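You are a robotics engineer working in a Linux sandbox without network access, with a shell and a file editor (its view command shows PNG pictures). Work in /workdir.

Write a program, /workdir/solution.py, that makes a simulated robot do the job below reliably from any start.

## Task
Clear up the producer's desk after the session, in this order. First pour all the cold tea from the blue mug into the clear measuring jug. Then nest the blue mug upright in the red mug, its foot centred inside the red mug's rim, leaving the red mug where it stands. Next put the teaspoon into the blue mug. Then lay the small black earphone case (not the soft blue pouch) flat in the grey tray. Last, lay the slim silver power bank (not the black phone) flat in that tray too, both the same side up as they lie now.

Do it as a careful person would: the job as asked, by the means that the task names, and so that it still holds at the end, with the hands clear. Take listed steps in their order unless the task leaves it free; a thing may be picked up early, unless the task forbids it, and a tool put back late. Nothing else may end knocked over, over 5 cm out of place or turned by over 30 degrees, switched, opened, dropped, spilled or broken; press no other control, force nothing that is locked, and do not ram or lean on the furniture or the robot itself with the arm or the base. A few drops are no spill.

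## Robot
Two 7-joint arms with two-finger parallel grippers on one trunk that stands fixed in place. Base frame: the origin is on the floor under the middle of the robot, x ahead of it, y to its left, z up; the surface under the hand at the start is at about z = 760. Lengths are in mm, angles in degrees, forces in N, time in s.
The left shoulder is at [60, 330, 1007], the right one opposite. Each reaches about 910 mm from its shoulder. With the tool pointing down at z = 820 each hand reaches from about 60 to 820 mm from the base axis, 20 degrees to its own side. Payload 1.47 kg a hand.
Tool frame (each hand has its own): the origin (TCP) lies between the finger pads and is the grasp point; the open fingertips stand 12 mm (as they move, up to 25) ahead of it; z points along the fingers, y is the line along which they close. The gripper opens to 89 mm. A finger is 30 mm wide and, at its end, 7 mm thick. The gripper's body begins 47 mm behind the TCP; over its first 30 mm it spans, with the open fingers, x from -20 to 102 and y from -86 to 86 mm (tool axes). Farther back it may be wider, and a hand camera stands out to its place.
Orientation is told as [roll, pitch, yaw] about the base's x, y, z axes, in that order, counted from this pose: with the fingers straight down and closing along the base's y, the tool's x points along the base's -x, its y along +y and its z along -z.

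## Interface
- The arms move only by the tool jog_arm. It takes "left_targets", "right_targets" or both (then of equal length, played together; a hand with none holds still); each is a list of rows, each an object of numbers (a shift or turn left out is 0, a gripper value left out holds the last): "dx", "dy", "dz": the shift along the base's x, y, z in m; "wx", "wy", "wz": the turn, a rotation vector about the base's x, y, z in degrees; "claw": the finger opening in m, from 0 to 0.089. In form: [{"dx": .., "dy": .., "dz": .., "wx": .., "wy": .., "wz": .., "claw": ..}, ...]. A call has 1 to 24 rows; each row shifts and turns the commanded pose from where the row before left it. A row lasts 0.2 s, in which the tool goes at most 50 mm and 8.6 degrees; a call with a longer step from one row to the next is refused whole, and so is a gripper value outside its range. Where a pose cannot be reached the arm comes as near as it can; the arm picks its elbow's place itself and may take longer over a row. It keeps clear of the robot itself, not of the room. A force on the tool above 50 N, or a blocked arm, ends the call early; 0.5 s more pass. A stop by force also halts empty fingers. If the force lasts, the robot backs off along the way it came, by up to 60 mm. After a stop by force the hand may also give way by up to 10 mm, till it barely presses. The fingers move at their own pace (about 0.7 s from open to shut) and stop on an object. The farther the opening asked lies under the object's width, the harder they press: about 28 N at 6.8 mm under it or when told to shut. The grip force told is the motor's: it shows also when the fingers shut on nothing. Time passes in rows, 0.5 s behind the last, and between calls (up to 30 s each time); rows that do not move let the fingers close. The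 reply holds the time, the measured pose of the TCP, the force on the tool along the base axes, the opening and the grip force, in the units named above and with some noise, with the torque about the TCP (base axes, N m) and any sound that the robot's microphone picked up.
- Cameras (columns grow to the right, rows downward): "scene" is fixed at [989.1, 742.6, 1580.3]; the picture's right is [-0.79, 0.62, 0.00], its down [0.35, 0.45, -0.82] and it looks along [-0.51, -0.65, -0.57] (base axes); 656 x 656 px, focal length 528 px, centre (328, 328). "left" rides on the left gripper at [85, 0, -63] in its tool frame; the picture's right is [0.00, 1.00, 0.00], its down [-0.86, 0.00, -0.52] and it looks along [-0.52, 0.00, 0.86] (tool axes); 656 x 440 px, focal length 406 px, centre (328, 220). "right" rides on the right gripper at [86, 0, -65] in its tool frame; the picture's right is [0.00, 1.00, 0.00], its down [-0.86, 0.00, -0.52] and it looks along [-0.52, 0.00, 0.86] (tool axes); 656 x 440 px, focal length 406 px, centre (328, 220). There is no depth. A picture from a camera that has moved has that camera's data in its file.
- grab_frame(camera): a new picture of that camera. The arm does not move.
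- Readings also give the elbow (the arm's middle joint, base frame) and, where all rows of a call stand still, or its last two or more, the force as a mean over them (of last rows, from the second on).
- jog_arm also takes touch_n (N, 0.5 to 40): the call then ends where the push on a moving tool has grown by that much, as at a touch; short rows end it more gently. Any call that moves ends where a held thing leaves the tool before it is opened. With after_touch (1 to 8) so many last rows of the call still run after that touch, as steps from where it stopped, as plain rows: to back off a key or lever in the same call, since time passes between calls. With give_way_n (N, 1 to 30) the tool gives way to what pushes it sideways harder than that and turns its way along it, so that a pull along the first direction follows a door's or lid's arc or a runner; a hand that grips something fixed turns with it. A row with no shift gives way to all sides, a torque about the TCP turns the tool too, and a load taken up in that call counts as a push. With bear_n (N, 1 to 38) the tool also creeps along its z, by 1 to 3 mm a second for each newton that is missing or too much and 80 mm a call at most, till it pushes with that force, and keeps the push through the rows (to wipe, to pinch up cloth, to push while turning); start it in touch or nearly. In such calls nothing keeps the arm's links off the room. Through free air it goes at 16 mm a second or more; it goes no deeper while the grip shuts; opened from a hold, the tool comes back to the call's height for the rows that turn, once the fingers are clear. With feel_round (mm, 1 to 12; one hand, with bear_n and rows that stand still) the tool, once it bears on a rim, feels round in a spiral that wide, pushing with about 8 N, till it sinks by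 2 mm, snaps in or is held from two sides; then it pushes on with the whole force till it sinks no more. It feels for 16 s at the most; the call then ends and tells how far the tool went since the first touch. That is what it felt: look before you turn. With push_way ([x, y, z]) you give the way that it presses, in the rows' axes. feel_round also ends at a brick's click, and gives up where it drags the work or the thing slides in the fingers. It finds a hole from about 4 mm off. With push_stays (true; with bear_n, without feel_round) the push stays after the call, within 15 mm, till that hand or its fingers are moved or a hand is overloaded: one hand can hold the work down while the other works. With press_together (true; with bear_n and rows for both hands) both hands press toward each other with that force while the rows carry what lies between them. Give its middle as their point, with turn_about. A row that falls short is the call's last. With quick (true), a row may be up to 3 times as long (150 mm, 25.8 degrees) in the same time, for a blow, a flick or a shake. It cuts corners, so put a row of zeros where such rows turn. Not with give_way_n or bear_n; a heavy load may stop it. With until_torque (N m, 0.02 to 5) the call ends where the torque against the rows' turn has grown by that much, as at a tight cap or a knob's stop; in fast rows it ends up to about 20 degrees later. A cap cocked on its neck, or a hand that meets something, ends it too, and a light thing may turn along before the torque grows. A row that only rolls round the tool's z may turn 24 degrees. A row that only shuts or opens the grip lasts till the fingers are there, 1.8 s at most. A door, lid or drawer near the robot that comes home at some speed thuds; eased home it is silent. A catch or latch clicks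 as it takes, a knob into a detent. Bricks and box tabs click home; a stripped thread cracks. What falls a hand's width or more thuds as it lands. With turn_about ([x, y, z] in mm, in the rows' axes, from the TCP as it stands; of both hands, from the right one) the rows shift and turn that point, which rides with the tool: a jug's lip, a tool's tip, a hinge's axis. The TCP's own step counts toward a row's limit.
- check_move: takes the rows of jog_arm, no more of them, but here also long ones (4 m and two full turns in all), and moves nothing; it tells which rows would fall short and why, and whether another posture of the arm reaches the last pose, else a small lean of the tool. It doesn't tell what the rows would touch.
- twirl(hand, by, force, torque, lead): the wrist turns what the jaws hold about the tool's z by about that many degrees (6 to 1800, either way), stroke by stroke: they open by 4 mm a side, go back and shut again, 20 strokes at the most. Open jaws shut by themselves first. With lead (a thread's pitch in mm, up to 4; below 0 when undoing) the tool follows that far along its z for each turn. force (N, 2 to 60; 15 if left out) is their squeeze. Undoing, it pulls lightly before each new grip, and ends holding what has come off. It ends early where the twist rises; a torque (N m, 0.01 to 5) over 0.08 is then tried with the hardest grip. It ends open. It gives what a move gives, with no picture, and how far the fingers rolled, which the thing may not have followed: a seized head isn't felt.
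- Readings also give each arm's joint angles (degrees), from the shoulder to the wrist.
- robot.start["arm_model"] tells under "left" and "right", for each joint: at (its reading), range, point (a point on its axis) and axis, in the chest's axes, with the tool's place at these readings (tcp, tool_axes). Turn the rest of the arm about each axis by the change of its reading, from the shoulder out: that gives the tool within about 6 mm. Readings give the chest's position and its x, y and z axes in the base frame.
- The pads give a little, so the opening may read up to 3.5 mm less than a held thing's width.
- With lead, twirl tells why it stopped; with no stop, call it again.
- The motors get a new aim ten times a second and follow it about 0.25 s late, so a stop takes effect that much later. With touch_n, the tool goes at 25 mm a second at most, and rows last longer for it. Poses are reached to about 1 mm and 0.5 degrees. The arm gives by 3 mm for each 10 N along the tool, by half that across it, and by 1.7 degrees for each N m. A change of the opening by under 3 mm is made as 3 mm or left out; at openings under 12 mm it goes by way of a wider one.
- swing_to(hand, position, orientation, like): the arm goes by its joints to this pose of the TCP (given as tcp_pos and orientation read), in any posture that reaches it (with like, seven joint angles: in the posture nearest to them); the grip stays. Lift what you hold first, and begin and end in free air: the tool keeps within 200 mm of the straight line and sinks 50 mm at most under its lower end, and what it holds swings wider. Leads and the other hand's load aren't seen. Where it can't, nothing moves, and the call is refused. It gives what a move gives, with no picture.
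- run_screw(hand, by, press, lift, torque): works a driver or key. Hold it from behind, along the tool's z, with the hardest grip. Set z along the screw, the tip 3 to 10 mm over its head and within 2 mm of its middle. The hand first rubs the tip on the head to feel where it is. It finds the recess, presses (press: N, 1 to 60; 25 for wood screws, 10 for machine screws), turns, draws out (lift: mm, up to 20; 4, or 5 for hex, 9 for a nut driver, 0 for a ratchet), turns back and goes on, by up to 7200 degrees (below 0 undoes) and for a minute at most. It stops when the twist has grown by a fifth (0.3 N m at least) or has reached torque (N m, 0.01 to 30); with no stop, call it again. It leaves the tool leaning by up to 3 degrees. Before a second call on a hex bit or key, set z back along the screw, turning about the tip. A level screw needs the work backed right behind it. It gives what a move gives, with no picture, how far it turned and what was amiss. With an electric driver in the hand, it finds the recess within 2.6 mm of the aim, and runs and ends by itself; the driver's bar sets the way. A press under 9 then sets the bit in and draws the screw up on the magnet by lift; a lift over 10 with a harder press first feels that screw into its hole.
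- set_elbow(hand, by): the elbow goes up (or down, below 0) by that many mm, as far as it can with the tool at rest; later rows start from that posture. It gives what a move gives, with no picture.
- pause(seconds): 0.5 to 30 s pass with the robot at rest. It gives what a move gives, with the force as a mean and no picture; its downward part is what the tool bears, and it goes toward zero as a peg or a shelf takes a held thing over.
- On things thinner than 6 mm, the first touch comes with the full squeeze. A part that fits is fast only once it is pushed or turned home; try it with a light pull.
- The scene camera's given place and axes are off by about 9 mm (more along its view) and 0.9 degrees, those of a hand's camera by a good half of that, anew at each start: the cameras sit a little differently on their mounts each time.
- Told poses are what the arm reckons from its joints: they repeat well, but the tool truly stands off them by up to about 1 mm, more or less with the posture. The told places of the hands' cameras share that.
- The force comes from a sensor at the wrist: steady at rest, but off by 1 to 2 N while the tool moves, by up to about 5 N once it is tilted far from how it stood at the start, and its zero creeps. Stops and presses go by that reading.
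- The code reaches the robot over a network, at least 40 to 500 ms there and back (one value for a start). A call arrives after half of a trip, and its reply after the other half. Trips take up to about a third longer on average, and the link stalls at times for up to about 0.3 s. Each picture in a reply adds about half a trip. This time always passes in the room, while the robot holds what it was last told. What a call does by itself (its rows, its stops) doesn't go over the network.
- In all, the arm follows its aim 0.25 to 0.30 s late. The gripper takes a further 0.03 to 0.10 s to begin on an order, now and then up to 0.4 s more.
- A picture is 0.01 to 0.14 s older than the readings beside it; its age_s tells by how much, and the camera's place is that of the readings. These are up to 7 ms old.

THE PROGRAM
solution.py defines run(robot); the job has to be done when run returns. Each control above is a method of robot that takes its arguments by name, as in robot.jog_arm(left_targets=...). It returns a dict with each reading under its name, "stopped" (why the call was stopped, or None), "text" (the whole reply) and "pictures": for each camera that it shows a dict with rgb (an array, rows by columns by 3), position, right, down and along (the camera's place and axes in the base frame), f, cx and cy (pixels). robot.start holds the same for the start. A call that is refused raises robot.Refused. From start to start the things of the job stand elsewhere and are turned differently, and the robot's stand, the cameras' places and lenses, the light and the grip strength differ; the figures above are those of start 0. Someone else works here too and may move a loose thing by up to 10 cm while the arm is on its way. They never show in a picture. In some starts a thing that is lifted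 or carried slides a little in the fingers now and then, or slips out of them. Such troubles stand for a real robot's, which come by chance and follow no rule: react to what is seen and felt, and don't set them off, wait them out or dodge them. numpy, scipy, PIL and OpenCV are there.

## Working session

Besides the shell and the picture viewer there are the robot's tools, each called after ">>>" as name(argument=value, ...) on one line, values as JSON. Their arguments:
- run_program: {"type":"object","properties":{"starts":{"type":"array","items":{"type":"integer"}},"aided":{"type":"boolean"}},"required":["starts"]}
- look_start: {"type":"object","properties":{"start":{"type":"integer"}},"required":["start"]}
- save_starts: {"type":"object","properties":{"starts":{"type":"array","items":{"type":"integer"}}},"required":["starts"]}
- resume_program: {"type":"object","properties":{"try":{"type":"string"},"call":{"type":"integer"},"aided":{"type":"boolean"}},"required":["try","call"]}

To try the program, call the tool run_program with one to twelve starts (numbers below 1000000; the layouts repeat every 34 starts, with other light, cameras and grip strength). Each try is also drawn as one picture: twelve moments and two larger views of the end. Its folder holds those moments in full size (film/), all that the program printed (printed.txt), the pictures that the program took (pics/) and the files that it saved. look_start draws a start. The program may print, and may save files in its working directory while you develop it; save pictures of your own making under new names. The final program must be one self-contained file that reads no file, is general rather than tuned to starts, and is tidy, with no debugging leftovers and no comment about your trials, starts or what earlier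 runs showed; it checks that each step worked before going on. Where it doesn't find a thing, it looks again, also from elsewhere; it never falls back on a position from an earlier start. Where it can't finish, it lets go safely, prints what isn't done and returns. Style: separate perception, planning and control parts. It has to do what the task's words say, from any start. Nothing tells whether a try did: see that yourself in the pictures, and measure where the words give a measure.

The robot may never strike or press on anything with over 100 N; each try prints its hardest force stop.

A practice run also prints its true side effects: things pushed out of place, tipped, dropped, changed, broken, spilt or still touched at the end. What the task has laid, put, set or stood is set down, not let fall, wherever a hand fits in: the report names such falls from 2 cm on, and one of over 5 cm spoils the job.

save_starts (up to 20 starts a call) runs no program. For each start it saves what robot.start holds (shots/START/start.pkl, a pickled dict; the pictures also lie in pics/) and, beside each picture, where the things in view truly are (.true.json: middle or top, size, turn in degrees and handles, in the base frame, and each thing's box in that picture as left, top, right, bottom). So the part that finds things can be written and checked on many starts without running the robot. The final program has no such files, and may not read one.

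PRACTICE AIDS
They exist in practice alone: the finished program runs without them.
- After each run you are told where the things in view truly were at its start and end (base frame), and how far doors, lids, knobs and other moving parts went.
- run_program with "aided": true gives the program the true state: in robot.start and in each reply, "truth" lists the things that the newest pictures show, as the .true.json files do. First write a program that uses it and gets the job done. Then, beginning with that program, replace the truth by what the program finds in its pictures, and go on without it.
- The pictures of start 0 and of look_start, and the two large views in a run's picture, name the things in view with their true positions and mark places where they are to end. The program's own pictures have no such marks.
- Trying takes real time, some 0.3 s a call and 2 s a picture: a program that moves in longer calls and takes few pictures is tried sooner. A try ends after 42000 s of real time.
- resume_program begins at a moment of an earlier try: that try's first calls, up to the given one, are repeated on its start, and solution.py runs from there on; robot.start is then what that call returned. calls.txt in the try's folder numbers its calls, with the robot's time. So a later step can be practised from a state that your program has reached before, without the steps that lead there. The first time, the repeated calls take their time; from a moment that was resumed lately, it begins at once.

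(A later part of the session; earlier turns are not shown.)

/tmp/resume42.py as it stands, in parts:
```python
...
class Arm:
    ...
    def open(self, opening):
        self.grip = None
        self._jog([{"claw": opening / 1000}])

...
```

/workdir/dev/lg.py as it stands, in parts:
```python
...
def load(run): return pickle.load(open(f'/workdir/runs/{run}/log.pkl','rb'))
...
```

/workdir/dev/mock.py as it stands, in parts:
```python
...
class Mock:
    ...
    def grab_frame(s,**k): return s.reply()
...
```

```bash
cd /workdir; cat src/p7_steps.py; cat runs/032_start128/printed.txt; ls runs/032_start128; tail -60 runs/032_start128/calls.txt
```

```text
class Job(Workplace):
    """The steps of the job. Each one ends with a check, and raises a Setback unless it has worked."""

    # ------------------------------------------------------------ finding the things

    def prepare(self):
        views = {}
        for side, arm in self.arms.items():
            if not arm.swing(self.parks[side]):
                self.park(arm)
        for side, arm in self.arms.items():
            views[side] = [self.look_from(arm, outlook(side, x, y, twist + 15 * self.setbacks))
                           for x, y, twist in FIRST_OUTLOOKS[side]]
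            self.calibrate(arm, views[side])
        self.take_stock(views["left"] + views["right"])
        for thing in THINGS:
            if thing not in self.world:
                self.locate(thing)
        for side, thing in (("left", TRAY), ("right", BLUE)):
            views[side] += self.views_of(thing, 210, (75, 0, -75), self.arms[side])
            if not self.calibrate(self.arms[side], views[side]):
                raise Setback(f"the views of the {side} camera do not agree")
        self.take_stock(views["left"] + views["right"])
        self.homes = dict(self.world)

    @staticmethod
    def calibrate(arm, views):
        """Works out where the arm's camera sits, and corrects its views; tells whether it could."""
        mount = calibrated_mount(views)
        if mount is not None:
            arm.mount = mount
            views[:] = [replace(view, mount=mount) for view in views]
        return mount is not None

    # ------------------------------------------------------------ the tea and the mugs

    def check_hold(self, arm):
        """Makes sure that the mug sits well between the pads; returns the view that shows it."""
        view = self.look(arm)
        mug = view.hand @ arm.grip.offset
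        if lean_of(mug) > SWUNG:
            raise Setback("the blue mug has swung in the fingers")
        if top_of(BLUE, mug)[2] < view.hand[2, 3] + SHALLOW:
            raise Setback("the blue mug has slid in the fingers")
        return view

    def pour(self, arm):
        flowing, steepest = np.searchsorted(POUR_ANGLES, 30), len(POUR_ANGLES)
        for _ in range(3):
            self.travel(arm, self.approach(arm, JUG, pours).poses[0], unsure=())
            if (self.sight(self.check_hold(arm), JUG) or 0.0) > UNMOVED:
                continue
            poses = self.plan_for(arm, pours).poses
            self.travel(arm, poses[0], unsure=())
            arm.move(*poses[1:flowing + 1], pace=Pace(12.0, 3.0, 3))
            arm.move(*poses[flowing + 1:steepest], pace=POURING)
            arm.rest(3.0)
            arm.move(*poses[steepest:], pace=GENTLE)
            self.has_poured = True
            self.note_tea(self.check_hold(arm))
            if not self.tea_left:
                return
        raise Setback("there is still tea in the blue mug")

    def note_tea(self, view):
        self.tea_left = not self.has_poured or has_tea(view, view.hand @ view.grip.offset)

    def seat(self, arm, side):
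        """Feels for the place where the mug's foot sinks into the rim; tells whether it is upright there."""
        seat = upright_hand(arm.grip, top_of(RED, self.world[RED]) - NEST_DEPTH * UP, side)
        arm.probe(shift(8 * heading(side + 90)) @ seat)
        on_rim = arm.pose[2, 3]
        ring = [radius * heading(side + angle) for radius in (3.0, 5.5) for angle in range(0, 360, 60)]
        for offset in [np.zeros(3), *ring]:
            push = arm.probe(shift(offset) @ seat)
            for _ in range(3):      # a foot that lies against one side of the rim is pushed toward the middle
                if arm.pose[2, 3] > on_rim - SUNK or np.linalg.norm(push[:2]) < SIDE_PUSH:
                    break
                offset = offset + heading(azimuth(push))
                push = arm.probe(shift(offset) @ seat)
            self.look(arm)
            if lean_of(arm.pose @ arm.grip.offset) > UPRIGHT:
                return False
            if arm.pose[2, 3] < on_rim - SUNK:
                return True
        return False

    def nest(self, arm):
        for _ in range(3):
            plan = self.approach(arm, RED, nestings)
            self.travel(arm, plan.poses[0], unsure=())
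            self.look(arm)
            if self.seat(arm, side_of(plan.poses[0])):
                return self.let_go(arm)
            arm.move(raised(arm.pose, 25), pace=GENTLE)
        raise Setback("the blue mug's foot does not sink into the red mug")

    def is_nested(self, views):
        for view in views:
            if (mug := nested_mug(view, self.world[RED], yaw_of(self.world[BLUE]))) is not None:
                return lean_of(mug) < 1.5 * UPRIGHT and level_distance(mug, self.world[RED]) < 8
        return False

    def move_mug(self):
        arm = self.take(BLUE, *([pours, nestings] if self.tea_left else [nestings]))
        view = self.check_hold(arm)
        if self.tea_left:
            self.note_tea(view)
        if self.tea_left:
            self.pour(arm)
        self.nest(arm)
        if not self.is_nested(self.views_of(BLUE, 190, (0, 60, -60), arm)):
            raise Setback("the blue mug does not stand upright in the red one")
        self.covered.add(RED)

    # ------------------------------------------------------------ the teaspoon

    def spoon_is_in_mug(self, arm=None):
        for view in self.views_of(BLUE, 240, (0, 60, -60), arm, pitch=8):
            if self.sight(view, BLUE) is not None and (spoon := spoon_in_mug(view, self.world[BLUE])) is not None:
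                self.world[SPOON] = spoon
                self.covered.add(SPOON)
                return True
        return False

    def stow_spoon(self):
        if self.setbacks:
            if level_distance(self.world[SPOON], self.world[BLUE]) < 100 and self.spoon_is_in_mug():
                return
            self.locate(BLUE)
        arm = self.take(SPOON, spoon_drops)
        above, halfway, inside_mug = self.plan_for(arm, spoon_drops).poses
        self.travel(arm, above, unsure=())
        if arm.feel(halfway, 4.0):
            raise Setback("the teaspoon met the rim")
        self.lower(arm, inside_mug)
        self.world[SPOON] = arm.pose @ arm.grip.offset
        arm.open(RELEASE_OPENING[SPOON])
        arm.move(arm.pose @ shift(-50 * UP), pace=GENTLE)
        if not self.spoon_is_in_mug(arm):
            raise Setback("the teaspoon is not to be seen in the blue mug")

    # ------------------------------------------------------------ the case and the power bank

    def lie_in_tray(self, things, arm=None):
        """Whether the things are seen lying flat on the tray's floor."""
        missing = list(things)
        for view in self.views_of(TRAY, 260, (0, 60, -60), arm):
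            if self.sight(view, TRAY) is not None:
                missing = [thing for thing in missing if self.sight(view, thing) is None
                           or not is_in_tray(thing, self.world[thing], self.world[TRAY])]
            if not missing:
                return True
        return False

    def stow(self, thing):
        if thing in self.fallen:
            self.fallen.remove(thing)
        elif self.setbacks and level_distance(self.world[thing], self.world[TRAY]) < 150 and self.lie_in_tray([thing]):
            return
        arm = self.take(thing, tray_slots)
        plan = self.approach(arm, TRAY, tray_slots)
        self.travel(arm, plan.poses[0], unsure=())
        self.lower(arm, plan.poses[-1])
        self.let_go(arm)
        if not self.lie_in_tray([thing], arm):
            raise Setback(f"the {thing.name} does not lie flat in the tray")

    # ------------------------------------------------------------ the end

    def inspect(self):
        if not self.lie_in_tray([CASE, BANK]):
            raise Setback("the earphone case and the power bank do not both lie in the tray")
        if not self.spoon_is_in_mug():
            raise Setback("the teaspoon is not to be seen in the nested mugs")
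        self.recover()


def run(robot):
    job = Job(robot)
    steps = [("finding the things", job.prepare),
             ("pouring the tea and nesting the mugs", job.move_mug),
             ("putting the teaspoon into the blue mug", job.stow_spoon),
             ("laying the earphone case in the tray", lambda: job.stow(CASE)),
             ("laying the power bank in the tray", lambda: job.stow(BANK)),
             ("seeing that all still holds", job.inspect)]
    for index, (_, step) in enumerate(steps):
        if not job.attempt(step):
            print("Not done: " + "; ".join(name for name, _ in steps[index:]))
            return
    print("The desk is cleared.")
Setback: the fingers met something above the power bank
The desk is cleared.
calls.txt
film
film.png
pics
printed.txt
solution.py
249 382.3 s grab_frame
250 383.7 s jog_arm
251 384.8 s pause
252 384.9 s grab_frame
253 387.7 s jog_arm
254 388.9 s jog_arm
255 391.0 s jog_arm
256 392.8 s jog_arm
257 396.7 s jog_arm
258 399.9 s jog_arm
259 401.8 s jog_arm
260 402.9 s pause
261 403.0 s grab_frame
262 404.1 s check_move
263 405.9 s jog_arm
264 408.3 s jog_arm
265 410.0 s jog_arm
266 411.1 s pause
267 411.2 s grab_frame
268 412.6 s jog_arm
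269 413.7 s pause
270 413.8 s grab_frame
271 414.8 s jog_arm
272 415.7 s jog_arm
273 418.1 s jog_arm
274 419.1 s jog_arm
275 420.3 s pause
276 421.5 s jog_arm
277 421.6 s check_move
278 424.8 s jog_arm
279 425.9 s pause
280 426.0 s grab_frame
281 426.3 s check_move
282 427.6 s jog_arm
283 430.5 s jog_arm
284 433.3 s jog_arm
285 434.5 s jog_arm
286 436.2 s jog_arm
287 437.1 s jog_arm
288 439.1 s jog_arm
289 440.2 s pause
290 440.3 s grab_frame
291 442.7 s jog_arm
292 445.9 s jog_arm
293 448.6 s jog_arm
294 449.7 s pause
295 449.8 s grab_frame
296 452.9 s jog_arm
297 454.7 s jog_arm
298 455.8 s pause
299 455.9 s grab_frame
300 458.5 s jog_arm
301 459.5 s set_elbow
302 460.6 s pause
303 460.8 s grab_frame
304 463.6 s jog_arm
305 466.8 s jog_arm
306 467.9 s pause
307 468.0 s grab_frame
308 470.3 s jog_arm
```

```bash
cd /workdir; cat > solution.py <<'EOF'
import numpy as np
def show(r):
    for k,v in r.items():
        if k.startswith('right') or k in('stopped','time_s'):
            print(k, np.round(v,1).tolist() if not isinstance(v,(str,type(None))) else v)
    for t in r.get('truth') or []:
        print(t)
def run(robot):
    show(robot.start)
    print(robot.start.get('text','')[:600])
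    r=robot.grab_frame(camera='scene')
    for t in r.get('truth') or []:
        print(t)
    robot.grab_frame(camera='left')
    robot.grab_frame(camera='right')
EOF
sed -n 225,256p runs/032_start128/calls.txt
```

```text
225 348.7 s jog_arm
226 350.5 s jog_arm
227 351.6 s pause
228 351.7 s grab_frame
229 352.1 s check_move
230 353.8 s jog_arm
231 356.4 s jog_arm
232 359.1 s jog_arm
233 360.2 s jog_arm
234 362.0 s jog_arm
235 364.6 s jog_arm
236 365.6 s jog_arm
237 366.9 s pause
238 367.0 s grab_frame
239 369.9 s jog_arm
240 372.8 s jog_arm
241 373.9 s pause
242 373.9 s grab_frame
243 375.2 s check_move
244 376.5 s jog_arm
245 378.3 s jog_arm
246 379.4 s set_elbow
247 381.1 s jog_arm
248 382.1 s pause
249 382.3 s grab_frame
250 383.7 s jog_arm
251 384.8 s pause
252 384.9 s grab_frame
253 387.7 s jog_arm
254 388.9 s jog_arm
255 391.0 s jog_arm
256 392.8 s jog_arm
```

>>> resume_program(try="032_start128", call=253, aided=true)

```text
start 128: the program ran to its end; ended at 388 s after 3 calls; force stops 0; side effects: none; picture: runs/033_start128/film.png
truly, at the start (base frame, mm): mug middle [450.0, -168.0, 807.0], turned -90.0 degrees; measuring jug middle [450.0, -356.0, 832.0], turned -115.0 degrees; mug middle [568.0, -141.0, 807.0], turned 86.0 degrees; teaspoon middle [323.0, -81.0, 767.0], turned -88.0 degrees; earphone case middle [333.0, 511.0, 809.0], turned -108.0 degrees; drive tray top [430.0, 130.0, 763.0], turned -90.0 degrees; slim power bank middle [684.0, 37.0, 766.0], turned 144.0 degrees; drive tray middle [430.0, 130.0, 772.0], turned -90.0 degrees
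truly, at the end (base frame, mm): mug middle [557.0, -170.0, 903.0], turned -130.0 degrees; measuring jug middle [450.0, -356.0, 832.0], turned -115.0 degrees; mug middle [568.0, -142.0, 807.0], turned 87.0 degrees; teaspoon middle [577.0, -149.0, 913.0], turned -132.0 degrees; earphone case middle [431.0, 68.0, 779.0], turned -180.0 degrees; drive tray top [430.0, 130.0, 763.0], turned -90.0 degrees; slim power bank middle [684.0, 37.0, 766.0], turned 144.0 degrees; laptop lead plug middle [644.0, 209.0, 763.0], turned -100.0 degrees; drive tray middle [430.0, 130.0, 772.0], turned -90.0 degrees; wide screen lead middle [969.0, 68.0, 668.0]; mobile phone middle [425.0, 319.0, 764.0], turned -93.0 degrees; laptop lead middle [637.0, 415.0, 772.0]; soft pouch middle [437.0, 626.0, 809.0]
truly, parts that move: right light bar power key slides from 0 (shut) to 3 (open) mm: -0 at the start, -0 to -0 on the way, -0 at the end; microphone preamp gain knob turns from 0 (shut) to 270 (open) degrees: -0 at the start, -0 to -0 on the way, -0 at the end; headphone amplifier singer level knob turns from 0 (shut) to 270 (open) degrees: -0 at the start, -0 to -0 on the way, -0 at the end; headphone amplifier drums level knob turns from 0 (shut) to 270 (open) degrees: -0 at the start, -0 to -0 on the way, -0 at the end; wide screen power key slides from 0 (shut) to 3 (open) mm: -0 at the start, -0 to -0 on the way, -0 at the end
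4.8]
right_orientation: [-0.1, 21.7, -126.3]
right_contact_force: [0.5, -0.1, 0.2]
right_torque: [0.0, 0.08, 0.03]
right_finger_gap: 71.6
right_finger_force: 0.1
right_joint angles: [12.9, 49.8, 20.5, 83.0, -9.5, 30.1, -22.5]
right_elbow: [304.9, -254.9, 1157.9]
r
{'name': 'mug', 'centre': [557.0, -170.0, 903.0], 'size': [116.0, 78.0, 95.0], 'yaw': -130.0, 'tilt': 13, 'foot_top_z': [843.0, 963.0], 'handles': [[525.0, -209.0, 922.0]]}
{'name': 'measuring jug', 'centre': [450.0, -356.0, 832.0], 'size': [173.0, 120.0, 145.0], 'yaw': -115.0, 'tilt': 0, 'foot_top_z': [760.0, 905.0], 'handles': [[416.0, -429.0, 840.0]]}
{'name': 'mug', 'centre': [568.0, -142.0, 807.0], 'size': [116.0, 78.0, 95.0], 'yaw': 87.0, 'tilt': 0, 'foot_top_z': [760.0, 855.0], 'handles': [[571.0, -88.0, 815.0]]}
{'name': 'teaspoon', 'centre': [577.0, -149.0, 913.0], 'size': [140.0, 29.0, 14.0], 'yaw': -132.0, 'tilt': 45, 'foot_top_z': [858.0, 968.0], 'handles': [[587.0, -138.0, 927.0]]}
{'name': 'earphone case', 'centre': [431.0, 68.0, 779.0], 'size': [66.0, 85.0, 30.0], 'yaw': -180.0, 'tilt': 0, 'foot_top_z': [764.0, 794.0]}
{'name': 'drive tray', 'top': [430.0, 130.0, 763.0], 'size': [238.0, 118.0], 'yaw': -90.0}
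{'name': 'slim power bank', 'centre': [684.0, 37.0, 766.0], 'size': [50.0, 95.0, 12.0], 'yaw': 144.0, 'tilt': 0, 'foot_top_z': [760.0, 772.0]}
{'name': 'laptop lead plug', 'centre': [644.0, 209.0, 763.0], 'size': [29.0, 10.0, 6.0], 'yaw': -100.0, 'tilt': 0, 'foot_top_z': [760.0, 766.0]}
{'name': 'drive tray', 'centre': [430.0, 130.0, 772.0], 'size': [250.0, 130.0, 25.0], 'yaw': -90.0, 'tilt': 0, 'foot_top_z': [760.0, 785.0]}
{'name': 'wide screen lead', 'centre': [969.0, 68.0, 668.0], 'corners': [[1150.0, -218.0, 400.0], [842.0, 263.0, 763.0], [783.0, 179.0, 763.0], [1150.0, -218.0, 400.0]], 'top_z': 846.0}
{'name': 'mobile phone', 'centre': [425.0, 319.0, 764.0], 'size': [73.0, 152.0, 9.0], 'yaw': -93.0, 'tilt': 0, 'foot_top_z': [760.0, 769.0]}
{'name': 'laptop lead', 'centre': [637.0, 415.0, 772.0], 'corners': [[647.0, 223.0, 762.0], [661.0, 612.0, 838.0], [647.0, 605.0, 839.0], [647.0, 223.0, 762.0]], 'top_z': 841.0}
{'name': 'wide screen power key', 'centre': [946.0, -307.0, 854.0], 'handles': [[942.0, -307.0, 854.0]], 'moves': 'slides', 'axis': [1.0, 0.0, 0.0], 'now': -0.0, 'shut_open': [0.0, 3.0]}
{'name': 'soft pouch', 'centre': [437.0, 626.0, 809.0], 'corners': [[513.0, 597.0, 800.0], [486.0, 688.0, 806.0], [364.0, 657.0, 818.0], [377.0, 571.0, 812.0]], 'top_z': 830.0}
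```

View /workdir/runs/033_start128/film.png

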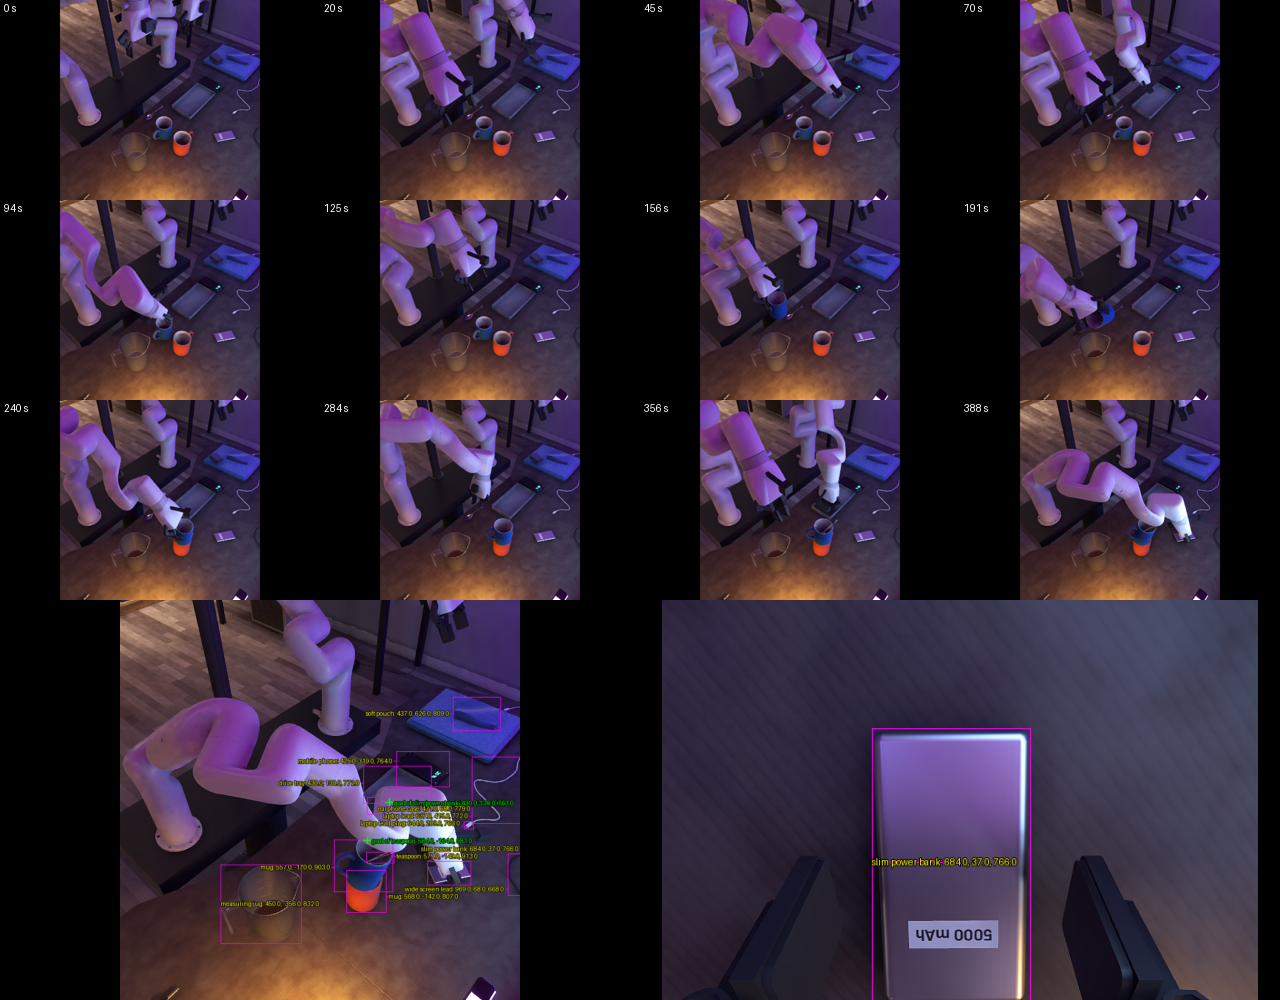

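>>> resume_program(try="032_start128", call=242, aided=true)

```text
start 128: the program ran to its end; ended at 374 s after 3 calls; force stops 0; side effects: none; picture: runs/034_start128/film.png
truly, at the start (base frame, mm): mug middle [450.0, -168.0, 807.0], turned -90.0 degrees; measuring jug middle [450.0, -356.0, 832.0], turned -115.0 degrees; mug middle [568.0, -141.0, 807.0], turned 86.0 degrees; teaspoon middle [323.0, -81.0, 767.0], turned -88.0 degrees; earphone case middle [333.0, 511.0, 809.0], turned -108.0 degrees; drive tray top [430.0, 130.0, 763.0], turned -90.0 degrees; slim power bank middle [684.0, 37.0, 766.0], turned 144.0 degrees; drive tray middle [430.0, 130.0, 772.0], turned -90.0 degrees
truly, at the end (base frame, mm): mug middle [556.0, -174.0, 898.0], turned -129.0 degrees; measuring jug middle [450.0, -356.0, 832.0], turned -115.0 degrees; mug middle [568.0, -142.0, 807.0], turned 87.0 degrees; teaspoon middle [580.0, -147.0, 921.0], turned -134.0 degrees; earphone case middle [431.0, 68.0, 779.0], turned -180.0 degrees; drive tray top [430.0, 130.0, 763.0], turned -90.0 degrees; slim power bank middle [684.0, 37.0, 766.0], turned 144.0 degrees; laptop lead plug middle [644.0, 209.0, 763.0], turned -100.0 degrees; drive tray middle [430.0, 130.0, 772.0], turned -90.0 degrees; mobile phone middle [425.0, 319.0, 764.0], turned -93.0 degrees; soft pouch middle [437.0, 626.0, 809.0]
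truly, parts that move: right light bar power key slides from 0 (shut) to 3 (open) mm: -0 at the start, -0 to -0 on the way, -0 at the end; microphone preamp gain knob turns from 0 (shut) to 270 (open) degrees: -0 at the start, -0 to -0 on the way, -0 at the end; headphone amplifier singer level knob turns from 0 (shut) to 270 (open) degrees: -0 at the start, -0 to -0 on the way, -0 at the end; headphone amplifier drums level knob turns from 0 (shut) to 270 (open) degrees: -0 at the start, -0 to -0 on the way, -0 at the end; wide screen power key slides from 0 (shut) to 3 (open) mm: -0 at the start, -0 to -0 on the way, -0 at the end
': [430.0, 130.0, 763.0], 'size': [238.0, 118.0], 'yaw': -90.0}
{'name': 'slim power bank', 'centre': [684.0, 37.0, 766.0], 'size': [50.0, 95.0, 12.0], 'yaw': 144.0, 'tilt': 0, 'foot_top_z': [760.0, 772.0]}
{'name': 'laptop lead plug', 'centre': [644.0, 209.0, 763.0], 'size': [29.0, 10.0, 6.0], 'yaw': -100.0, 'tilt': 0, 'foot_top_z': [760.0, 766.0]}
{'name': 'drive tray', 'centre': [430.0, 130.0, 772.0], 'size': [250.0, 130.0, 25.0], 'yaw': -90.0, 'tilt': 0, 'foot_top_z': [760.0, 785.0]}
{'name': 'mobile phone', 'centre': [425.0, 319.0, 764.0], 'size': [73.0, 152.0, 9.0], 'yaw': -93.0, 'tilt': 0, 'foot_top_z': [760.0, 769.0]}
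{'name': 'soft pouch', 'centre': [437.0, 626.0, 809.0], 'corners': [[513.0, 597.0, 800.0], [486.0, 688.0, 806.0], [364.0, 657.0, 818.0], [377.0, 571.0, 812.0]], 'top_z': 830.0}
taken
{'name': 'mug', 'centre': [556.0, -174.0, 898.0], 'size': [116.0, 78.0, 95.0], 'yaw': -129.0, 'tilt': 1, 'foot_top_z': [849.0, 948.0], 'handles': [[522.0, -215.0, 905.0]]}
{'name': 'measuring jug', 'centre': [450.0, -356.0, 832.0], 'size': [173.0, 120.0, 145.0], 'yaw': -115.0, 'tilt': 0, 'foot_top_z': [760.0, 905.0], 'handles': [[416.0, -429.0, 840.0]]}
{'name': 'mug', 'centre': [568.0, -142.0, 807.0], 'size': [116.0, 78.0, 95.0], 'yaw': 87.0, 'tilt': 0, 'foot_top_z': [760.0, 855.0], 'handles': [[571.0, -88.0, 815.0]]}
{'name': 'teaspoon', 'centre': [580.0, -147.0, 921.0], 'size': [140.0, 29.0, 14.0], 'yaw': -134.0, 'tilt': 66, 'foot_top_z': [855.0, 988.0], 'handles': [[586.0, -141.0, 939.0]]}
{'name': 'earphone case', 'centre': [431.0, 68.0, 779.0], 'size': [66.0, 85.0, 30.0], 'yaw': -180.0, 'tilt': 0, 'foot_top_z': [764.0, 794.0]}
{'name': 'drive tray', 'top': [430.0, 130.0, 763.0], 'size': [238.0, 118.0], 'yaw': -90.0}
{'name': 'slim power bank', 'centre': [684.0, 37.0, 766.0], 'size': [50.0, 95.0, 12.0], 'yaw': 144.0, 'tilt': 0, 'foot_top_z': [760.0, 772.0]}
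{'name': 'laptop lead plug', 'centre': [644.0, 209.0, 763.0], 'size': [29.0, 10.0, 6.0], 'yaw': -100.0, 'tilt': 0, 'foot_top_z': [760.0, 766.0]}
{'name': 'drive tray', 'centre': [430.0, 130.0, 772.0], 'size': [250.0, 130.0, 25.0], 'yaw': -90.0, 'tilt': 0, 'foot_top_z': [760.0, 785.0]}
{'name': 'mobile phone', 'centre': [425.0, 319.0, 764.0], 'size': [73.0, 152.0, 9.0], 'yaw': -93.0, 'tilt': 0, 'foot_top_z': [760.0, 769.0]}
{'name': 'soft pouch', 'centre': [437.0, 626.0, 809.0], 'corners': [[513.0, 597.0, 800.0], [486.0, 688.0, 806.0], [364.0, 657.0, 818.0], [377.0, 571.0, 812.0]], 'top_z': 830.0}
```

```bash
cd /workdir; cat runs/033_start128/printed.txt | head -14; cat dev/kin.py | head -60; cat runs/032_start124/printed.txt; cat runs/032_start126/printed.txt; python - <<'EOF'
import pickle,numpy as np
s=pickle.load(open('shots/0/start.pkl','rb'))
m=s['arm_model']
for side in m:
    print(side, m[side])
EOF
```

```text
stopped stopped in row 9 (right hand): the force on the tool changed by as much as was asked; the commanded pose now lies on the row's line, as far along as the tool got
time_s 387.7
right_tcp_pos [678.0, 31.6, 794.8]
right_orientation [-0.1, 21.7, -126.3]
right_contact_force [0.5, -0.1, 0.2]
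right_torque [0.0, 0.1, 0.0]
right_finger_gap 71.6
right_finger_force 0.1
right_joint angles [12.9, 49.8, 20.5, 83.0, -9.5, 30.1, -22.5]
right_elbow [304.9, -254.9, 1157.9]
right joints allow a turn about the tool's z of [230.0, -180.0]
{'name': 'mug', 'centre': [557.0, -170.0, 903.0], 'size': [116.0, 78.0, 95.0], 'yaw': -130.0, 'tilt': 13, 'foot_top_z': [843.0, 963.0], 'handles': [[525.0, -209.0, 922.0]]}
{'name': 'measuring jug', 'centre': [450.0, -356.0, 832.0], 'size': [173.0, 120.0, 145.0], 'yaw': -115.0, 'tilt': 0, 'foot_top_z': [760.0, 905.0], 'handles': [[416.0, -429.0, 840.0]]}
{'name': 'mug', 'centre': [568.0, -142.0, 807.0], 'size': [116.0, 78.0, 95.0], 'yaw': 87.0, 'tilt': 0, 'foot_top_z': [760.0, 855.0], 'handles': [[571.0, -88.0, 815.0]]}
import numpy as np
from scipy.spatial.transform import Rotation as Rot
def rotm(axis,ang):
    x,y,z=axis; c,s=np.cos(ang),np.sin(ang); K=np.array([[0,-z,y],[z,0,-x],[-y,x,0]])
    return np.eye(3)+s*K+(1-c)*K@K
class Kin:
    def __init__(s,start,h):
        m=start['arm_model'][h]; o=np.array(start['chest position'])
        s.at=np.array(m['at']); s.rng=np.array(m['range']); s.pt=np.array(m['point'])+o
        s.ax=np.array(m['axis']); s.ax/=np.linalg.norm(s.ax,axis=1)[:,None]
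        s.tcp=np.array(m['tcp'])+o; s.R=np.array(m['tool_axes']).T
    def fk(s,q):
        R=np.eye(3); t=np.zeros(3); P=[];A=[]
        for i in range(7):
            P.append(R@s.pt[i]+t); A.append(R@s.ax[i])
            Q=rotm(s.ax[i],np.radians(q[i]-s.at[i])); t=t+R@(s.pt[i]-Q@s.pt[i]); R=R@Q
        return R@s.tcp+t,R@s.R,np.array(P),np.array(A)
    def ik(s,p,R,q0,pref=None,it=100):
        q=np.array(q0,float)
        for k in range(it):
            t,Q,P,A=s.fk(q)
            e=np.r_[(p-t)/300,Rot.from_matrix(R@Q.T).as_rotvec()]
            J=np.vstack([np.cross(A,t-P).T/300,A.T])
            Ji=J.T@np.linalg.inv(J@J.T+1e-3*np.eye(6))
            dq=Ji@e
            if pref is not None and k<it-20: dq+=0.2*(np.eye(7)-Ji@J)@np.radians(pref-q)
            dq*=min(1,0.3/max(np.abs(dq).max(),1e-9))
            q=np.clip(q+np.degrees(dq),s.rng[:,0]+2,s.rng[:,1]-2)
        return q,np.linalg.norm(e[:3])*300,np.degrees(np.linalg.norm(e[3:]))
Setback: the blue mug left the fingers
Setback: the blue mug is not to be seen
Setback: the blue mug is not to be seen
Setback: the blue mug is not to be seen
Setback: the blue mug is not to be seen
Setback: the blue mug is not to be seen
Not done: pouring the tea and nesting the mugs; putting the teaspoon into the blue mug; laying the earphone case in the tray; laying the power bank in the tray; seeing that all still holds
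Setback: the right hand fell short
Setback: the right hand fell short
The desk is cleared.
left {'at': [39.0, -14.81, 3.77, 83.82, 1.04, 110.95, -137.02], 'range': [[-175.0, 175.0], [-116.0, 118.0], [-175.0, 175.0], [-3.0, 181.0], [-175.0, 175.0], [-95.0, 178.0], [-175.0, 175.0]], 'point': [[60.0, 330.0, 0.0], [60.0, 330.0, 0.0], [1.8, 377.1, 283.3], [39.0, 342.6, 296.7], [251.6, 142.3, 491.5], [251.6, 142.3, 491.5], [307.2, 90.4, 394.5]], 'axis': [[0.0, 0.0, -1.0], [0.6293, 0.7771, 0.0], [0.1987, -0.1609, -0.9668], [0.6774, 0.7355, 0.0168], [-0.6828, 0.6371, -0.3577], [0.6822, 0.7311, -0.0002], [0.0001, 0.0002, 1.0]], 'slides': [False, False, False, False, False, False, False], 'tcp': [307.2, 90.4, 244.7], 'tool_axes': [[-1.0, 0.0007, 0.0001], [0.0007, 1.0, -0.0002], [-0.0001, -0.0002, -1.0]]}
right {'at': [70.37, -23.06, -27.49, 85.8, -11.59, 114.38, -140.16], 'range': [[-175.0, 175.0], [-116.0, 118.0], [-175.0, 175.0], [-3.0, 181.0], [-175.0, 175.0], [-95.0, 178.0], [-175.0, 175.0]], 'point': [[60.0, -330.0, 0.0], [60.0, -330.0, 0.0], [21.5, -438.1, 269.6], [58.7, -405.9, 287.8], [283.3, -237.5, 498.7], [283.3, -237.5, 498.7], [341.9, -188.8, 401.8]], 'axis': [[0.0, 0.0, 1.0], [-0.9419, 0.3359, 0.0], [-0.1316, -0.3689, 0.9201], [-0.6928, 0.6981, 0.1808], [0.6974, 0.585, 0.4139], [-0.6419, 0.7668, -0.0022], [0.0024, -0.0008, -1.0]], 'slides': [False, False, False, False, False, False, False], 'tcp': [342.2, -188.9, 252.1], 'tool_axes': [[-1.0, -0.0016, -0.0024], [-0.0016, 1.0, -0.0008], [0.0024, -0.0008, -1.0]]}
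```

View /workdir/runs/032_start124/film.png

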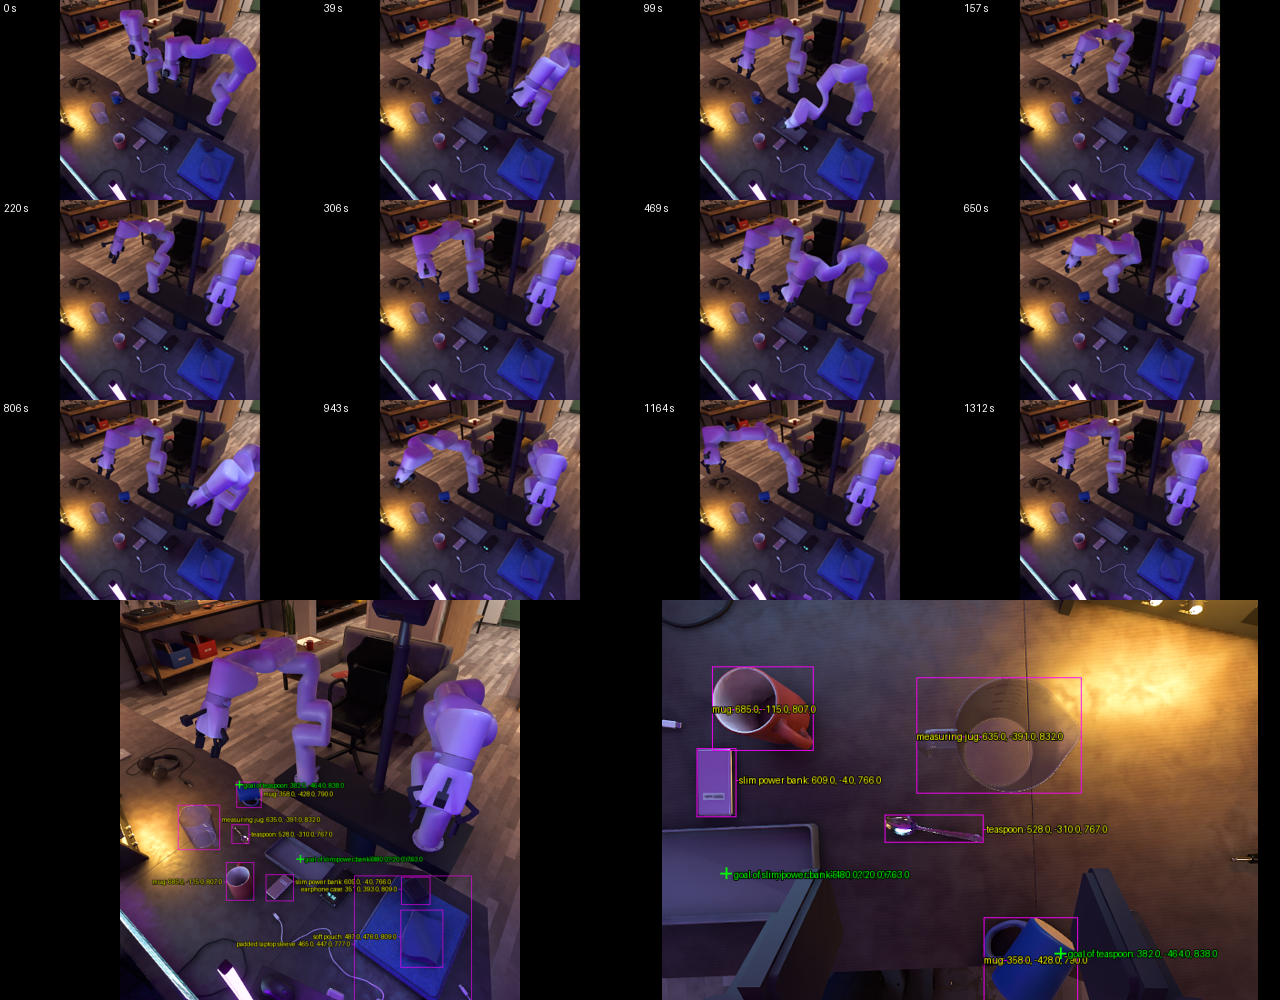

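```bash
cd /workdir; sed -n 72,112p runs/032_start124/calls.txt; ls runs/032_start124/pics | head -30; cat dev/slides.py | head -40; ls runs | wc -l
```

```text
72 137.1 s set_elbow
73 138.8 s jog_arm
74 140.2 s pause
75 140.4 s grab_frame
76 157.0 s jog_arm
77 158.5 s jog_arm
78 159.8 s pause
79 160.2 s grab_frame
80 163.2 s check_move
81 164.2 s jog_arm
82 166.9 s jog_arm
83 168.3 s set_elbow
84 169.6 s pause
85 170.1 s grab_frame
86 171.9 s jog_arm
87 172.9 s jog_arm
88 174.3 s pause
89 174.6 s grab_frame
90 175.9 s jog_arm
91 180.2 s jog_arm
92 181.4 s jog_arm
93 182.7 s pause
94 184.4 s jog_arm
95 185.7 s pause
96 186.0 s grab_frame
97 186.7 s check_move
98 189.0 s jog_arm
99 190.3 s jog_arm
100 192.5 s jog_arm
101 195.3 s jog_arm
102 197.0 s jog_arm
103 199.3 s jog_arm
104 201.1 s set_elbow
105 202.5 s pause
106 202.8 s grab_frame
107 205.8 s jog_arm
108 208.6 s jog_arm
109 210.4 s set_elbow
110 211.8 s pause
111 212.2 s grab_frame
112 215.1 s jog_arm
000_left.json
000_left.png
000_right.json
000_right.png
000_scene.json
000_scene.png
005_left.json
005_left.png
008_left.json
008_left.png
014_left.json
014_left.png
019_left.json
019_left.png
024_left.json
024_left.png
029_right.json
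029_right.png
033_right.json
033_right.png
038_right.json
038_right.png
044_right.json
044_right.png
048_right.json
048_right.png
054_left.json
054_left.png
062_left.json
062_left.png
import sys,glob; sys.path.insert(0,'dev')
from lg import *
from scipy.spatial.transform import Rotation as Rot
np.set_printoptions(precision=0,suppress=True,linewidth=200)
W={'mug':78,'teaspoon':7,'earphone case':66,'slim power bank':50}
for d in sorted(sum((glob.glob(f'runs/{p}*') for p in sys.argv[1:]),[])):
    run=d.split('/')[1]
    try: L=[e for e in load(run) if e['name'] in('jog_arm','pause')]
    except Exception: continue
    for a,b in zip(L,L[1:]):
        for s in('left','right'):
            if a['r'][s+'_finger_force']<10 or any('claw' in row for row in b['kw'].get(s+'_targets',[])): continue
            nm=[n for n,w in W.items() if abs(w-a['r'][s+'_finger_gap'])<4.5]
            if not nm: continue
            def rel(e):
                r=e['r']; T=[t for t in r.get('truth') or [] if t['name']==nm[0] and 'centre' in t]
                if not T: return None
                R=Rot.from_euler('xyz',r[s+'_orientation'],degrees=True).as_matrix()@np.diag([-1,1,-1]); p=np.array(r[s+'_tcp_pos'])
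                return R.T@(T[0]['centre']-p),R,T[0],p
            A,B=rel(a),rel(b)
            if A and B and np.linalg.norm(A[0]-B[0])>3.5:
                print(run,b['n'],nm[0][-6:],'/'.join(b.get('stack',[])[-2:]),'d',B[1]@(B[0]-A[0]),'tilt',A[2]['tilt'],B[2]['tilt'],'foot',A[2]['foot_top_z'][0],B[2]['foot_top_z'][0],'hand',B[3]-A[3],'gap',b['r'][s+'_finger_gap'],'LEFT' if b['r']['stopped'] and 'left the' in b['r']['stopped'] else '')
111
```

>>> resume_program(try="032_start124", call=97, aided=true)

```text
start 124: the program ran to its end; ended at 188 s after 3 calls; force stops 0; side effects: tea mug is still touched; picture: runs/035_start124/film.png
truly, at the start (base frame, mm): mug middle [415.0, -453.0, 807.0], turned 100.0 degrees; measuring jug middle [635.0, -391.0, 832.0], turned 89.0 degrees; mug middle [685.0, -115.0, 807.0], turned -132.0 degrees; teaspoon middle [528.0, -310.0, 767.0], turned 77.0 degrees; earphone case middle [351.0, 393.0, 809.0], turned -27.0 degrees; drive tray top [480.0, -20.0, 763.0], turned -90.0 degrees; slim power bank middle [609.0, -4.0, 766.0], turned 88.0 degrees; drive tray middle [480.0, -20.0, 772.0], turned -90.0 degrees; mobile phone middle [475.0, 169.0, 764.0], turned -93.0 degrees
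truly, at the end (base frame, mm): mug middle [415.0, -453.0, 838.0], turned 100.0 degrees; measuring jug middle [635.0, -391.0, 832.0], turned 89.0 degrees; mug middle [685.0, -115.0, 807.0], turned -132.0 degrees; teaspoon middle [528.0, -310.0, 767.0], turned 77.0 degrees; earphone case middle [351.0, 393.0, 809.0], turned -27.0 degrees; drive tray top [480.0, -20.0, 763.0], turned -90.0 degrees; slim power bank middle [609.0, -4.0, 766.0], turned 88.0 degrees; desk headphones lead plug middle [470.0, -757.0, 767.0], turned 180.0 degrees; soft pouch middle [487.0, 476.0, 809.0]; padded laptop sleeve middle [465.0, 447.0, 777.0], turned -89.0 degrees; headphone amplifier singer level knob middle [832.0, -560.0, 810.0], turned to -0.0 degrees (shut 0.0, open 270.0); headphone amplifier drums level knob middle [819.0, -611.0, 810.0], turned to -0.0 degrees (shut 0.0, open 270.0); headphone amplifier guest level knob middle [805.0, -661.0, 810.0], turned to -0.0 degrees (shut 0.0, open 270.0)
truly, parts that move: headphone amplifier singer level knob turns from 0 (shut) to 270 (open) degrees: -0 at the start, -0 to -0 on the way, -0 at the end; microphone preamp pad switch turns from -7 (shut) to 7 (open) degrees: -7 at the start, -7 to -7 on the way, -7 at the end; keyboard tray slides from 0 (shut) to 170 (open) mm: 0 at the start, 0 to 0 on the way, 0 at the end; headphone amplifier drums level knob turns from 0 (shut) to 270 (open) degrees: -0 at the start, -0 to -0 on the way, -0 at the end; headphone amplifier guest level knob turns from 0 (shut) to 270 (open) degrees: -0 at the start, -0 to -0 on the way, -0 at the end
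 [0.0, 270.0]}
every row is in reach
{'name': 'mug', 'centre': [415.0, -453.0, 838.0], 'size': [116.0, 78.0, 95.0], 'yaw': 100.0, 'tilt': 0, 'foot_top_z': [790.0, 885.0], 'handles': [[406.0, -401.0, 846.0]]}
{'name': 'measuring jug', 'centre': [635.0, -391.0, 832.0], 'size': [173.0, 120.0, 145.0], 'yaw': 89.0, 'tilt': 0, 'foot_top_z': [760.0, 905.0], 'handles': [[637.0, -310.0, 840.0]]}
{'name': 'mug', 'centre': [685.0, -115.0, 807.0], 'size': [116.0, 78.0, 95.0], 'yaw': -132.0, 'tilt': 0, 'foot_top_z': [760.0, 855.0], 'handles': [[649.0, -155.0, 815.0]]}
{'name': 'teaspoon', 'centre': [528.0, -310.0, 767.0], 'size': [140.0, 29.0, 14.0], 'yaw': 77.0, 'tilt': 0, 'foot_top_z': [760.0, 774.0], 'handles': [[524.0, -329.0, 767.0]]}
{'name': 'earphone case', 'centre': [351.0, 393.0, 809.0], 'size': [66.0, 85.0, 30.0], 'yaw': -27.0, 'tilt': 0, 'foot_top_z': [794.0, 824.0]}
{'name': 'drive tray', 'top': [480.0, -20.0, 763.0], 'size': [238.0, 118.0], 'yaw': -90.0}
{'name': 'slim power bank', 'centre': [609.0, -4.0, 766.0], 'size': [50.0, 95.0, 12.0], 'yaw': 88.0, 'tilt': 0, 'foot_top_z': [760.0, 772.0]}
{'name': 'desk headphones lead plug', 'centre': [470.0, -757.0, 767.0], 'size': [14.0, 14.0, 70.0], 'yaw': 180.0, 'tilt': 90, 'foot_top_z': [760.0, 774.0]}
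{'name': 'soft pouch', 'centre': [487.0, 476.0, 809.0], 'corners': [[563.0, 447.0, 800.0], [536.0, 537.0, 806.0], [414.0, 507.0, 818.0], [428.0, 421.0, 812.0]], 'top_z': 830.0}
{'name': 'keyboard tray', 'centre': [527.0, -153.0, 631.0], 'handles': [[335.0, 250.0, 631.0]], 'moves': 'slides', 'axis': [-1.0, 0.0, 0.0], 'now': 0.0, 'shut_open': [0.0, 170.0]}
{'name': 'padded laptop sleeve', 'centre': [465.0, 447.0, 777.0], 'size': [268.0, 310.0, 34.0], 'yaw': -89.0, 'tilt': 0, 'foot_top_z': [760.0, 794.0]}
{'name': 'headphone amplifier singer level knob', 'centre': [832.0, -560.0, 810.0], 'handles': [[831.0, -560.0, 811.0]], 'moves': 'turns', 'axis': [0.92, -0.25, -0.31], 'pivot': [841.0, -563.0, 808.0], 'now': -0.0, 'shut_open': [0.0, 270.0]}
{'name': 'headphone amplifier drums level knob', 'centre': [819.0, -611.0, 810.0], 'handles': [[818.0, -610.0, 811.0]], 'moves': 'turns', 'axis': [0.92, -0.25, -0.31], 'pivot': [827.0, -613.0, 808.0], 'now': -0.0, 'shut_open': [0.0, 270.0]}
{'name': 'headphone amplifier guest level knob', 'centre': [805.0, -661.0, 810.0], 'handles': [[804.0, -660.0, 811.0]], 'moves': 'turns', 'axis': [0.92, -0.25, -0.31], 'pivot': [814.0, -663.0, 808.0], 'now': -0.0, 'shut_open': [0.0, 270.0]}
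```

>>> resume_program(try="032_start124", call=98, aided=true)

```text
start 124: the program ran to its end; ended at 191 s after 3 calls; force stops 0; side effects: tea mug tipped; spilled 79 ml or g; something was spilt; picture: runs/036_start124/film.png
truly, at the start (base frame, mm): mug middle [415.0, -453.0, 807.0], turned 100.0 degrees; measuring jug middle [635.0, -391.0, 832.0], turned 89.0 degrees; mug middle [685.0, -115.0, 807.0], turned -132.0 degrees; teaspoon middle [528.0, -310.0, 767.0], turned 77.0 degrees; earphone case middle [351.0, 393.0, 809.0], turned -27.0 degrees; drive tray top [480.0, -20.0, 763.0], turned -90.0 degrees; slim power bank middle [609.0, -4.0, 766.0], turned 88.0 degrees; drive tray middle [480.0, -20.0, 772.0], turned -90.0 degrees; mobile phone middle [475.0, 169.0, 764.0], turned -93.0 degrees
truly, at the end (base frame, mm): mug middle [358.0, -428.0, 790.0], turned 54.0 degrees; measuring jug middle [635.0, -391.0, 832.0], turned 89.0 degrees; mug middle [685.0, -115.0, 807.0], turned -132.0 degrees; teaspoon middle [528.0, -310.0, 767.0], turned 77.0 degrees; earphone case middle [351.0, 393.0, 809.0], turned -27.0 degrees; drive tray top [480.0, -20.0, 763.0], turned -90.0 degrees; slim power bank middle [609.0, -4.0, 766.0], turned 88.0 degrees; desk headphones lead plug middle [470.0, -757.0, 767.0], turned 180.0 degrees; soft pouch middle [487.0, 476.0, 809.0]; padded laptop sleeve middle [465.0, 447.0, 777.0], turned -89.0 degrees
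truly, parts that move: headphone amplifier singer level knob turns from 0 (shut) to 270 (open) degrees: -0 at the start, -0 to -0 on the way, -0 at the end; headphone amplifier drums level knob turns from 0 (shut) to 270 (open) degrees: -0 at the start, -0 to -0 on the way, -0 at the end; headphone amplifier guest level knob turns from 0 (shut) to 270 (open) degrees: -0 at the start, -0 to -0 on the way, -0 at the end
.0, 774.0]}
{'name': 'soft pouch', 'centre': [487.0, 476.0, 809.0], 'corners': [[563.0, 447.0, 800.0], [536.0, 537.0, 806.0], [414.0, 507.0, 818.0], [428.0, 421.0, 812.0]], 'top_z': 830.0}
{'name': 'padded laptop sleeve', 'centre': [465.0, 447.0, 777.0], 'size': [268.0, 310.0, 34.0], 'yaw': -89.0, 'tilt': 0, 'foot_top_z': [760.0, 794.0]}
time_s: 189.0
left_tcp_pos: [400.5, 374.7, 1179.4]
left_orientation: [0.0, 31.2, -172.5]
left_contact_force: [0.4, 0.2, 0.3]
left_torque: [-0.01, 0.09, -0.02]
left_finger_gap: 88.8
left_finger_force: 0.1
left_joint angles: [-7.2, -48.2, -0.1, 132.7, -0.2, 64.2, 0.2]
left_elbow: [-122.0, 307.0, 1242.1]
right_tcp_pos: [416.2, -461.7, 956.8]
right_orientation: [-0.1, 40.0, 99.4]
right_contact_force: [-0.6, 0.6, 0.8]
right_torque: [0.0, -0.04, 0.02]
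right_finger_gap: 66.0
right_finger_force: 0.0
right_joint angles: [-19.7, -23.4, 17.0, 148.7, -42.3, 52.0, 103.3]
right_elbow: [-1.1, -291.9, 1296.0]
{'name': 'mug', 'centre': [354.0, -431.0, 797.0], 'size': [116.0, 78.0, 95.0], 'yaw': 52.0, 'tilt': 95, 'foot_top_z': [738.0, 856.0], 'handles': [[379.0, -386.0, 780.0]]}
{'name': 'measuring jug', 'centre': [635.0, -391.0, 832.0], 'size': [173.0, 120.0, 145.0], 'yaw': 89.0, 'tilt': 0, 'foot_top_z': [760.0, 905.0], 'handles': [[637.0, -310.0, 840.0]]}
{'name': 'mug', 'centre': [685.0, -115.0, 807.0], 'size': [116.0, 78.0, 95.0], 'yaw': -132.0, 'tilt': 0, 'foot_top_z': [760.0, 855.0], 'handles': [[649.0, -155.0, 815.0]]}
{'name': 'teaspoon', 'centre': [528.0, -310.0, 767.0], 'size': [140.0, 29.0, 14.0], 'yaw': 77.0, 'tilt': 0, 'foot_top_z': [760.0, 774.0], 'handles': [[524.0, -329.0, 767.0]]}
{'name': 'earphone case', 'centre': [351.0, 393.0, 809.0], 'size': [66.0, 85.0, 30.0], 'yaw': -27.0, 'tilt': 0, 'foot_top_z': [794.0, 824.0]}
{'name': 'drive tray', 'top': [480.0, -20.0, 763.0], 'size': [238.0, 118.0], 'yaw': -90.0}
{'name': 'slim power bank', 'centre': [609.0, -4.0, 766.0], 'size': [50.0, 95.0, 12.0], 'yaw': 88.0, 'tilt': 0, 'foot_top_z': [760.0, 772.0]}
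{'name': 'desk headphones lead plug', 'centre': [470.0, -757.0, 767.0], 'size': [14.0, 14.0, 70.0], 'yaw': 180.0, 'tilt': 90, 'foot_top_z': [760.0, 774.0]}
{'name': 'soft pouch', 'centre': [487.0, 476.0, 809.0], 'corners': [[563.0, 447.0, 800.0], [536.0, 537.0, 806.0], [414.0, 507.0, 818.0], [428.0, 421.0, 812.0]], 'top_z': 830.0}
{'name': 'padded laptop sleeve', 'centre': [465.0, 447.0, 777.0], 'size': [268.0, 310.0, 34.0], 'yaw': -89.0, 'tilt': 0, 'foot_top_z': [760.0, 794.0]}
```

```bash
cd /workdir; for r in runs/035_start124 runs/036_start124; do head -14 $r/printed.txt | cut -c1-330; echo; done
```

```text
stopped None
time_s 186.7
right_tcp_pos [416.7, -461.7, 855.2]
right_orientation [-0.1, 40.0, 99.4]
right_contact_force [-0.7, 0.2, -3.0]
right_torque [0.1, -0.0, 0.1]
right_finger_gap 76.8
right_finger_force 27.8
right_joint angles [-24.7, -8.5, 20.4, 152.2, -59.8, 42.5, 124.5]
right_elbow [72.9, -315.9, 1304.0]
{'name': 'mug', 'centre': [415.0, -453.0, 838.0], 'size': [116.0, 78.0, 95.0], 'yaw': 100.0, 'tilt': 0, 'foot_top_z': [790.0, 885.0], 'handles': [[406.0, -401.0, 846.0]]}
{'name': 'measuring jug', 'centre': [635.0, -391.0, 832.0], 'size': [173.0, 120.0, 145.0], 'yaw': 89.0, 'tilt': 0, 'foot_top_z': [760.0, 905.0], 'handles': [[637.0, -310.0, 840.0]]}
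{'name': 'mug', 'centre': [685.0, -115.0, 807.0], 'size': [116.0, 78.0, 95.0], 'yaw': -132.0, 'tilt': 0, 'foot_top_z': [760.0, 855.0], 'handles': [[649.0, -155.0, 815.0]]}
{'name': 'teaspoon', 'centre': [528.0, -310.0, 767.0], 'size': [140.0, 29.0, 14.0], 'yaw': 77.0, 'tilt': 0, 'foot_top_z': [760.0, 774.0], 'handles': [[524.0, -329.0, 767.0]]}

stopped stopped in row 8 (right hand): the held thing left the tool; the commanded pose is now the measured one
time_s 189.0
right_tcp_pos [416.2, -461.7, 956.8]
right_orientation [-0.1, 40.0, 99.4]
right_contact_force [-0.6, 0.6, 0.8]
right_torque [0.0, -0.0, 0.0]
right_finger_gap 66.0
right_finger_force 0.0
right_joint angles [-19.7, -23.4, 17.0, 148.7, -42.3, 52.0, 103.3]
right_elbow [-1.1, -291.9, 1296.0]
right joints allow a turn about the tool's z of [150.0, -290.0]
{'name': 'mug', 'centre': [396.0, -435.0, 806.0], 'size': [116.0, 78.0, 95.0], 'yaw': 93.0, 'tilt': 41, 'foot_top_z': [725.0, 888.0], 'handles': [[390.0, -387.0, 781.0]]}
{'name': 'measuring jug', 'centre': [635.0, -391.0, 832.0], 'size': [173.0, 120.0, 145.0], 'yaw': 89.0, 'tilt': 0, 'foot_top_z': [760.0, 905.0], 'handles': [[637.0, -310.0, 840.0]]}
{'name': 'mug', 'centre': [685.0, -115.0, 807.0], 'size': [116.0, 78.0, 95.0], 'yaw': -132.0, 'tilt': 0, 'foot_top_z': [760.0, 855.0], 'handles': [[649.0, -155.0, 815.0]]}
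```

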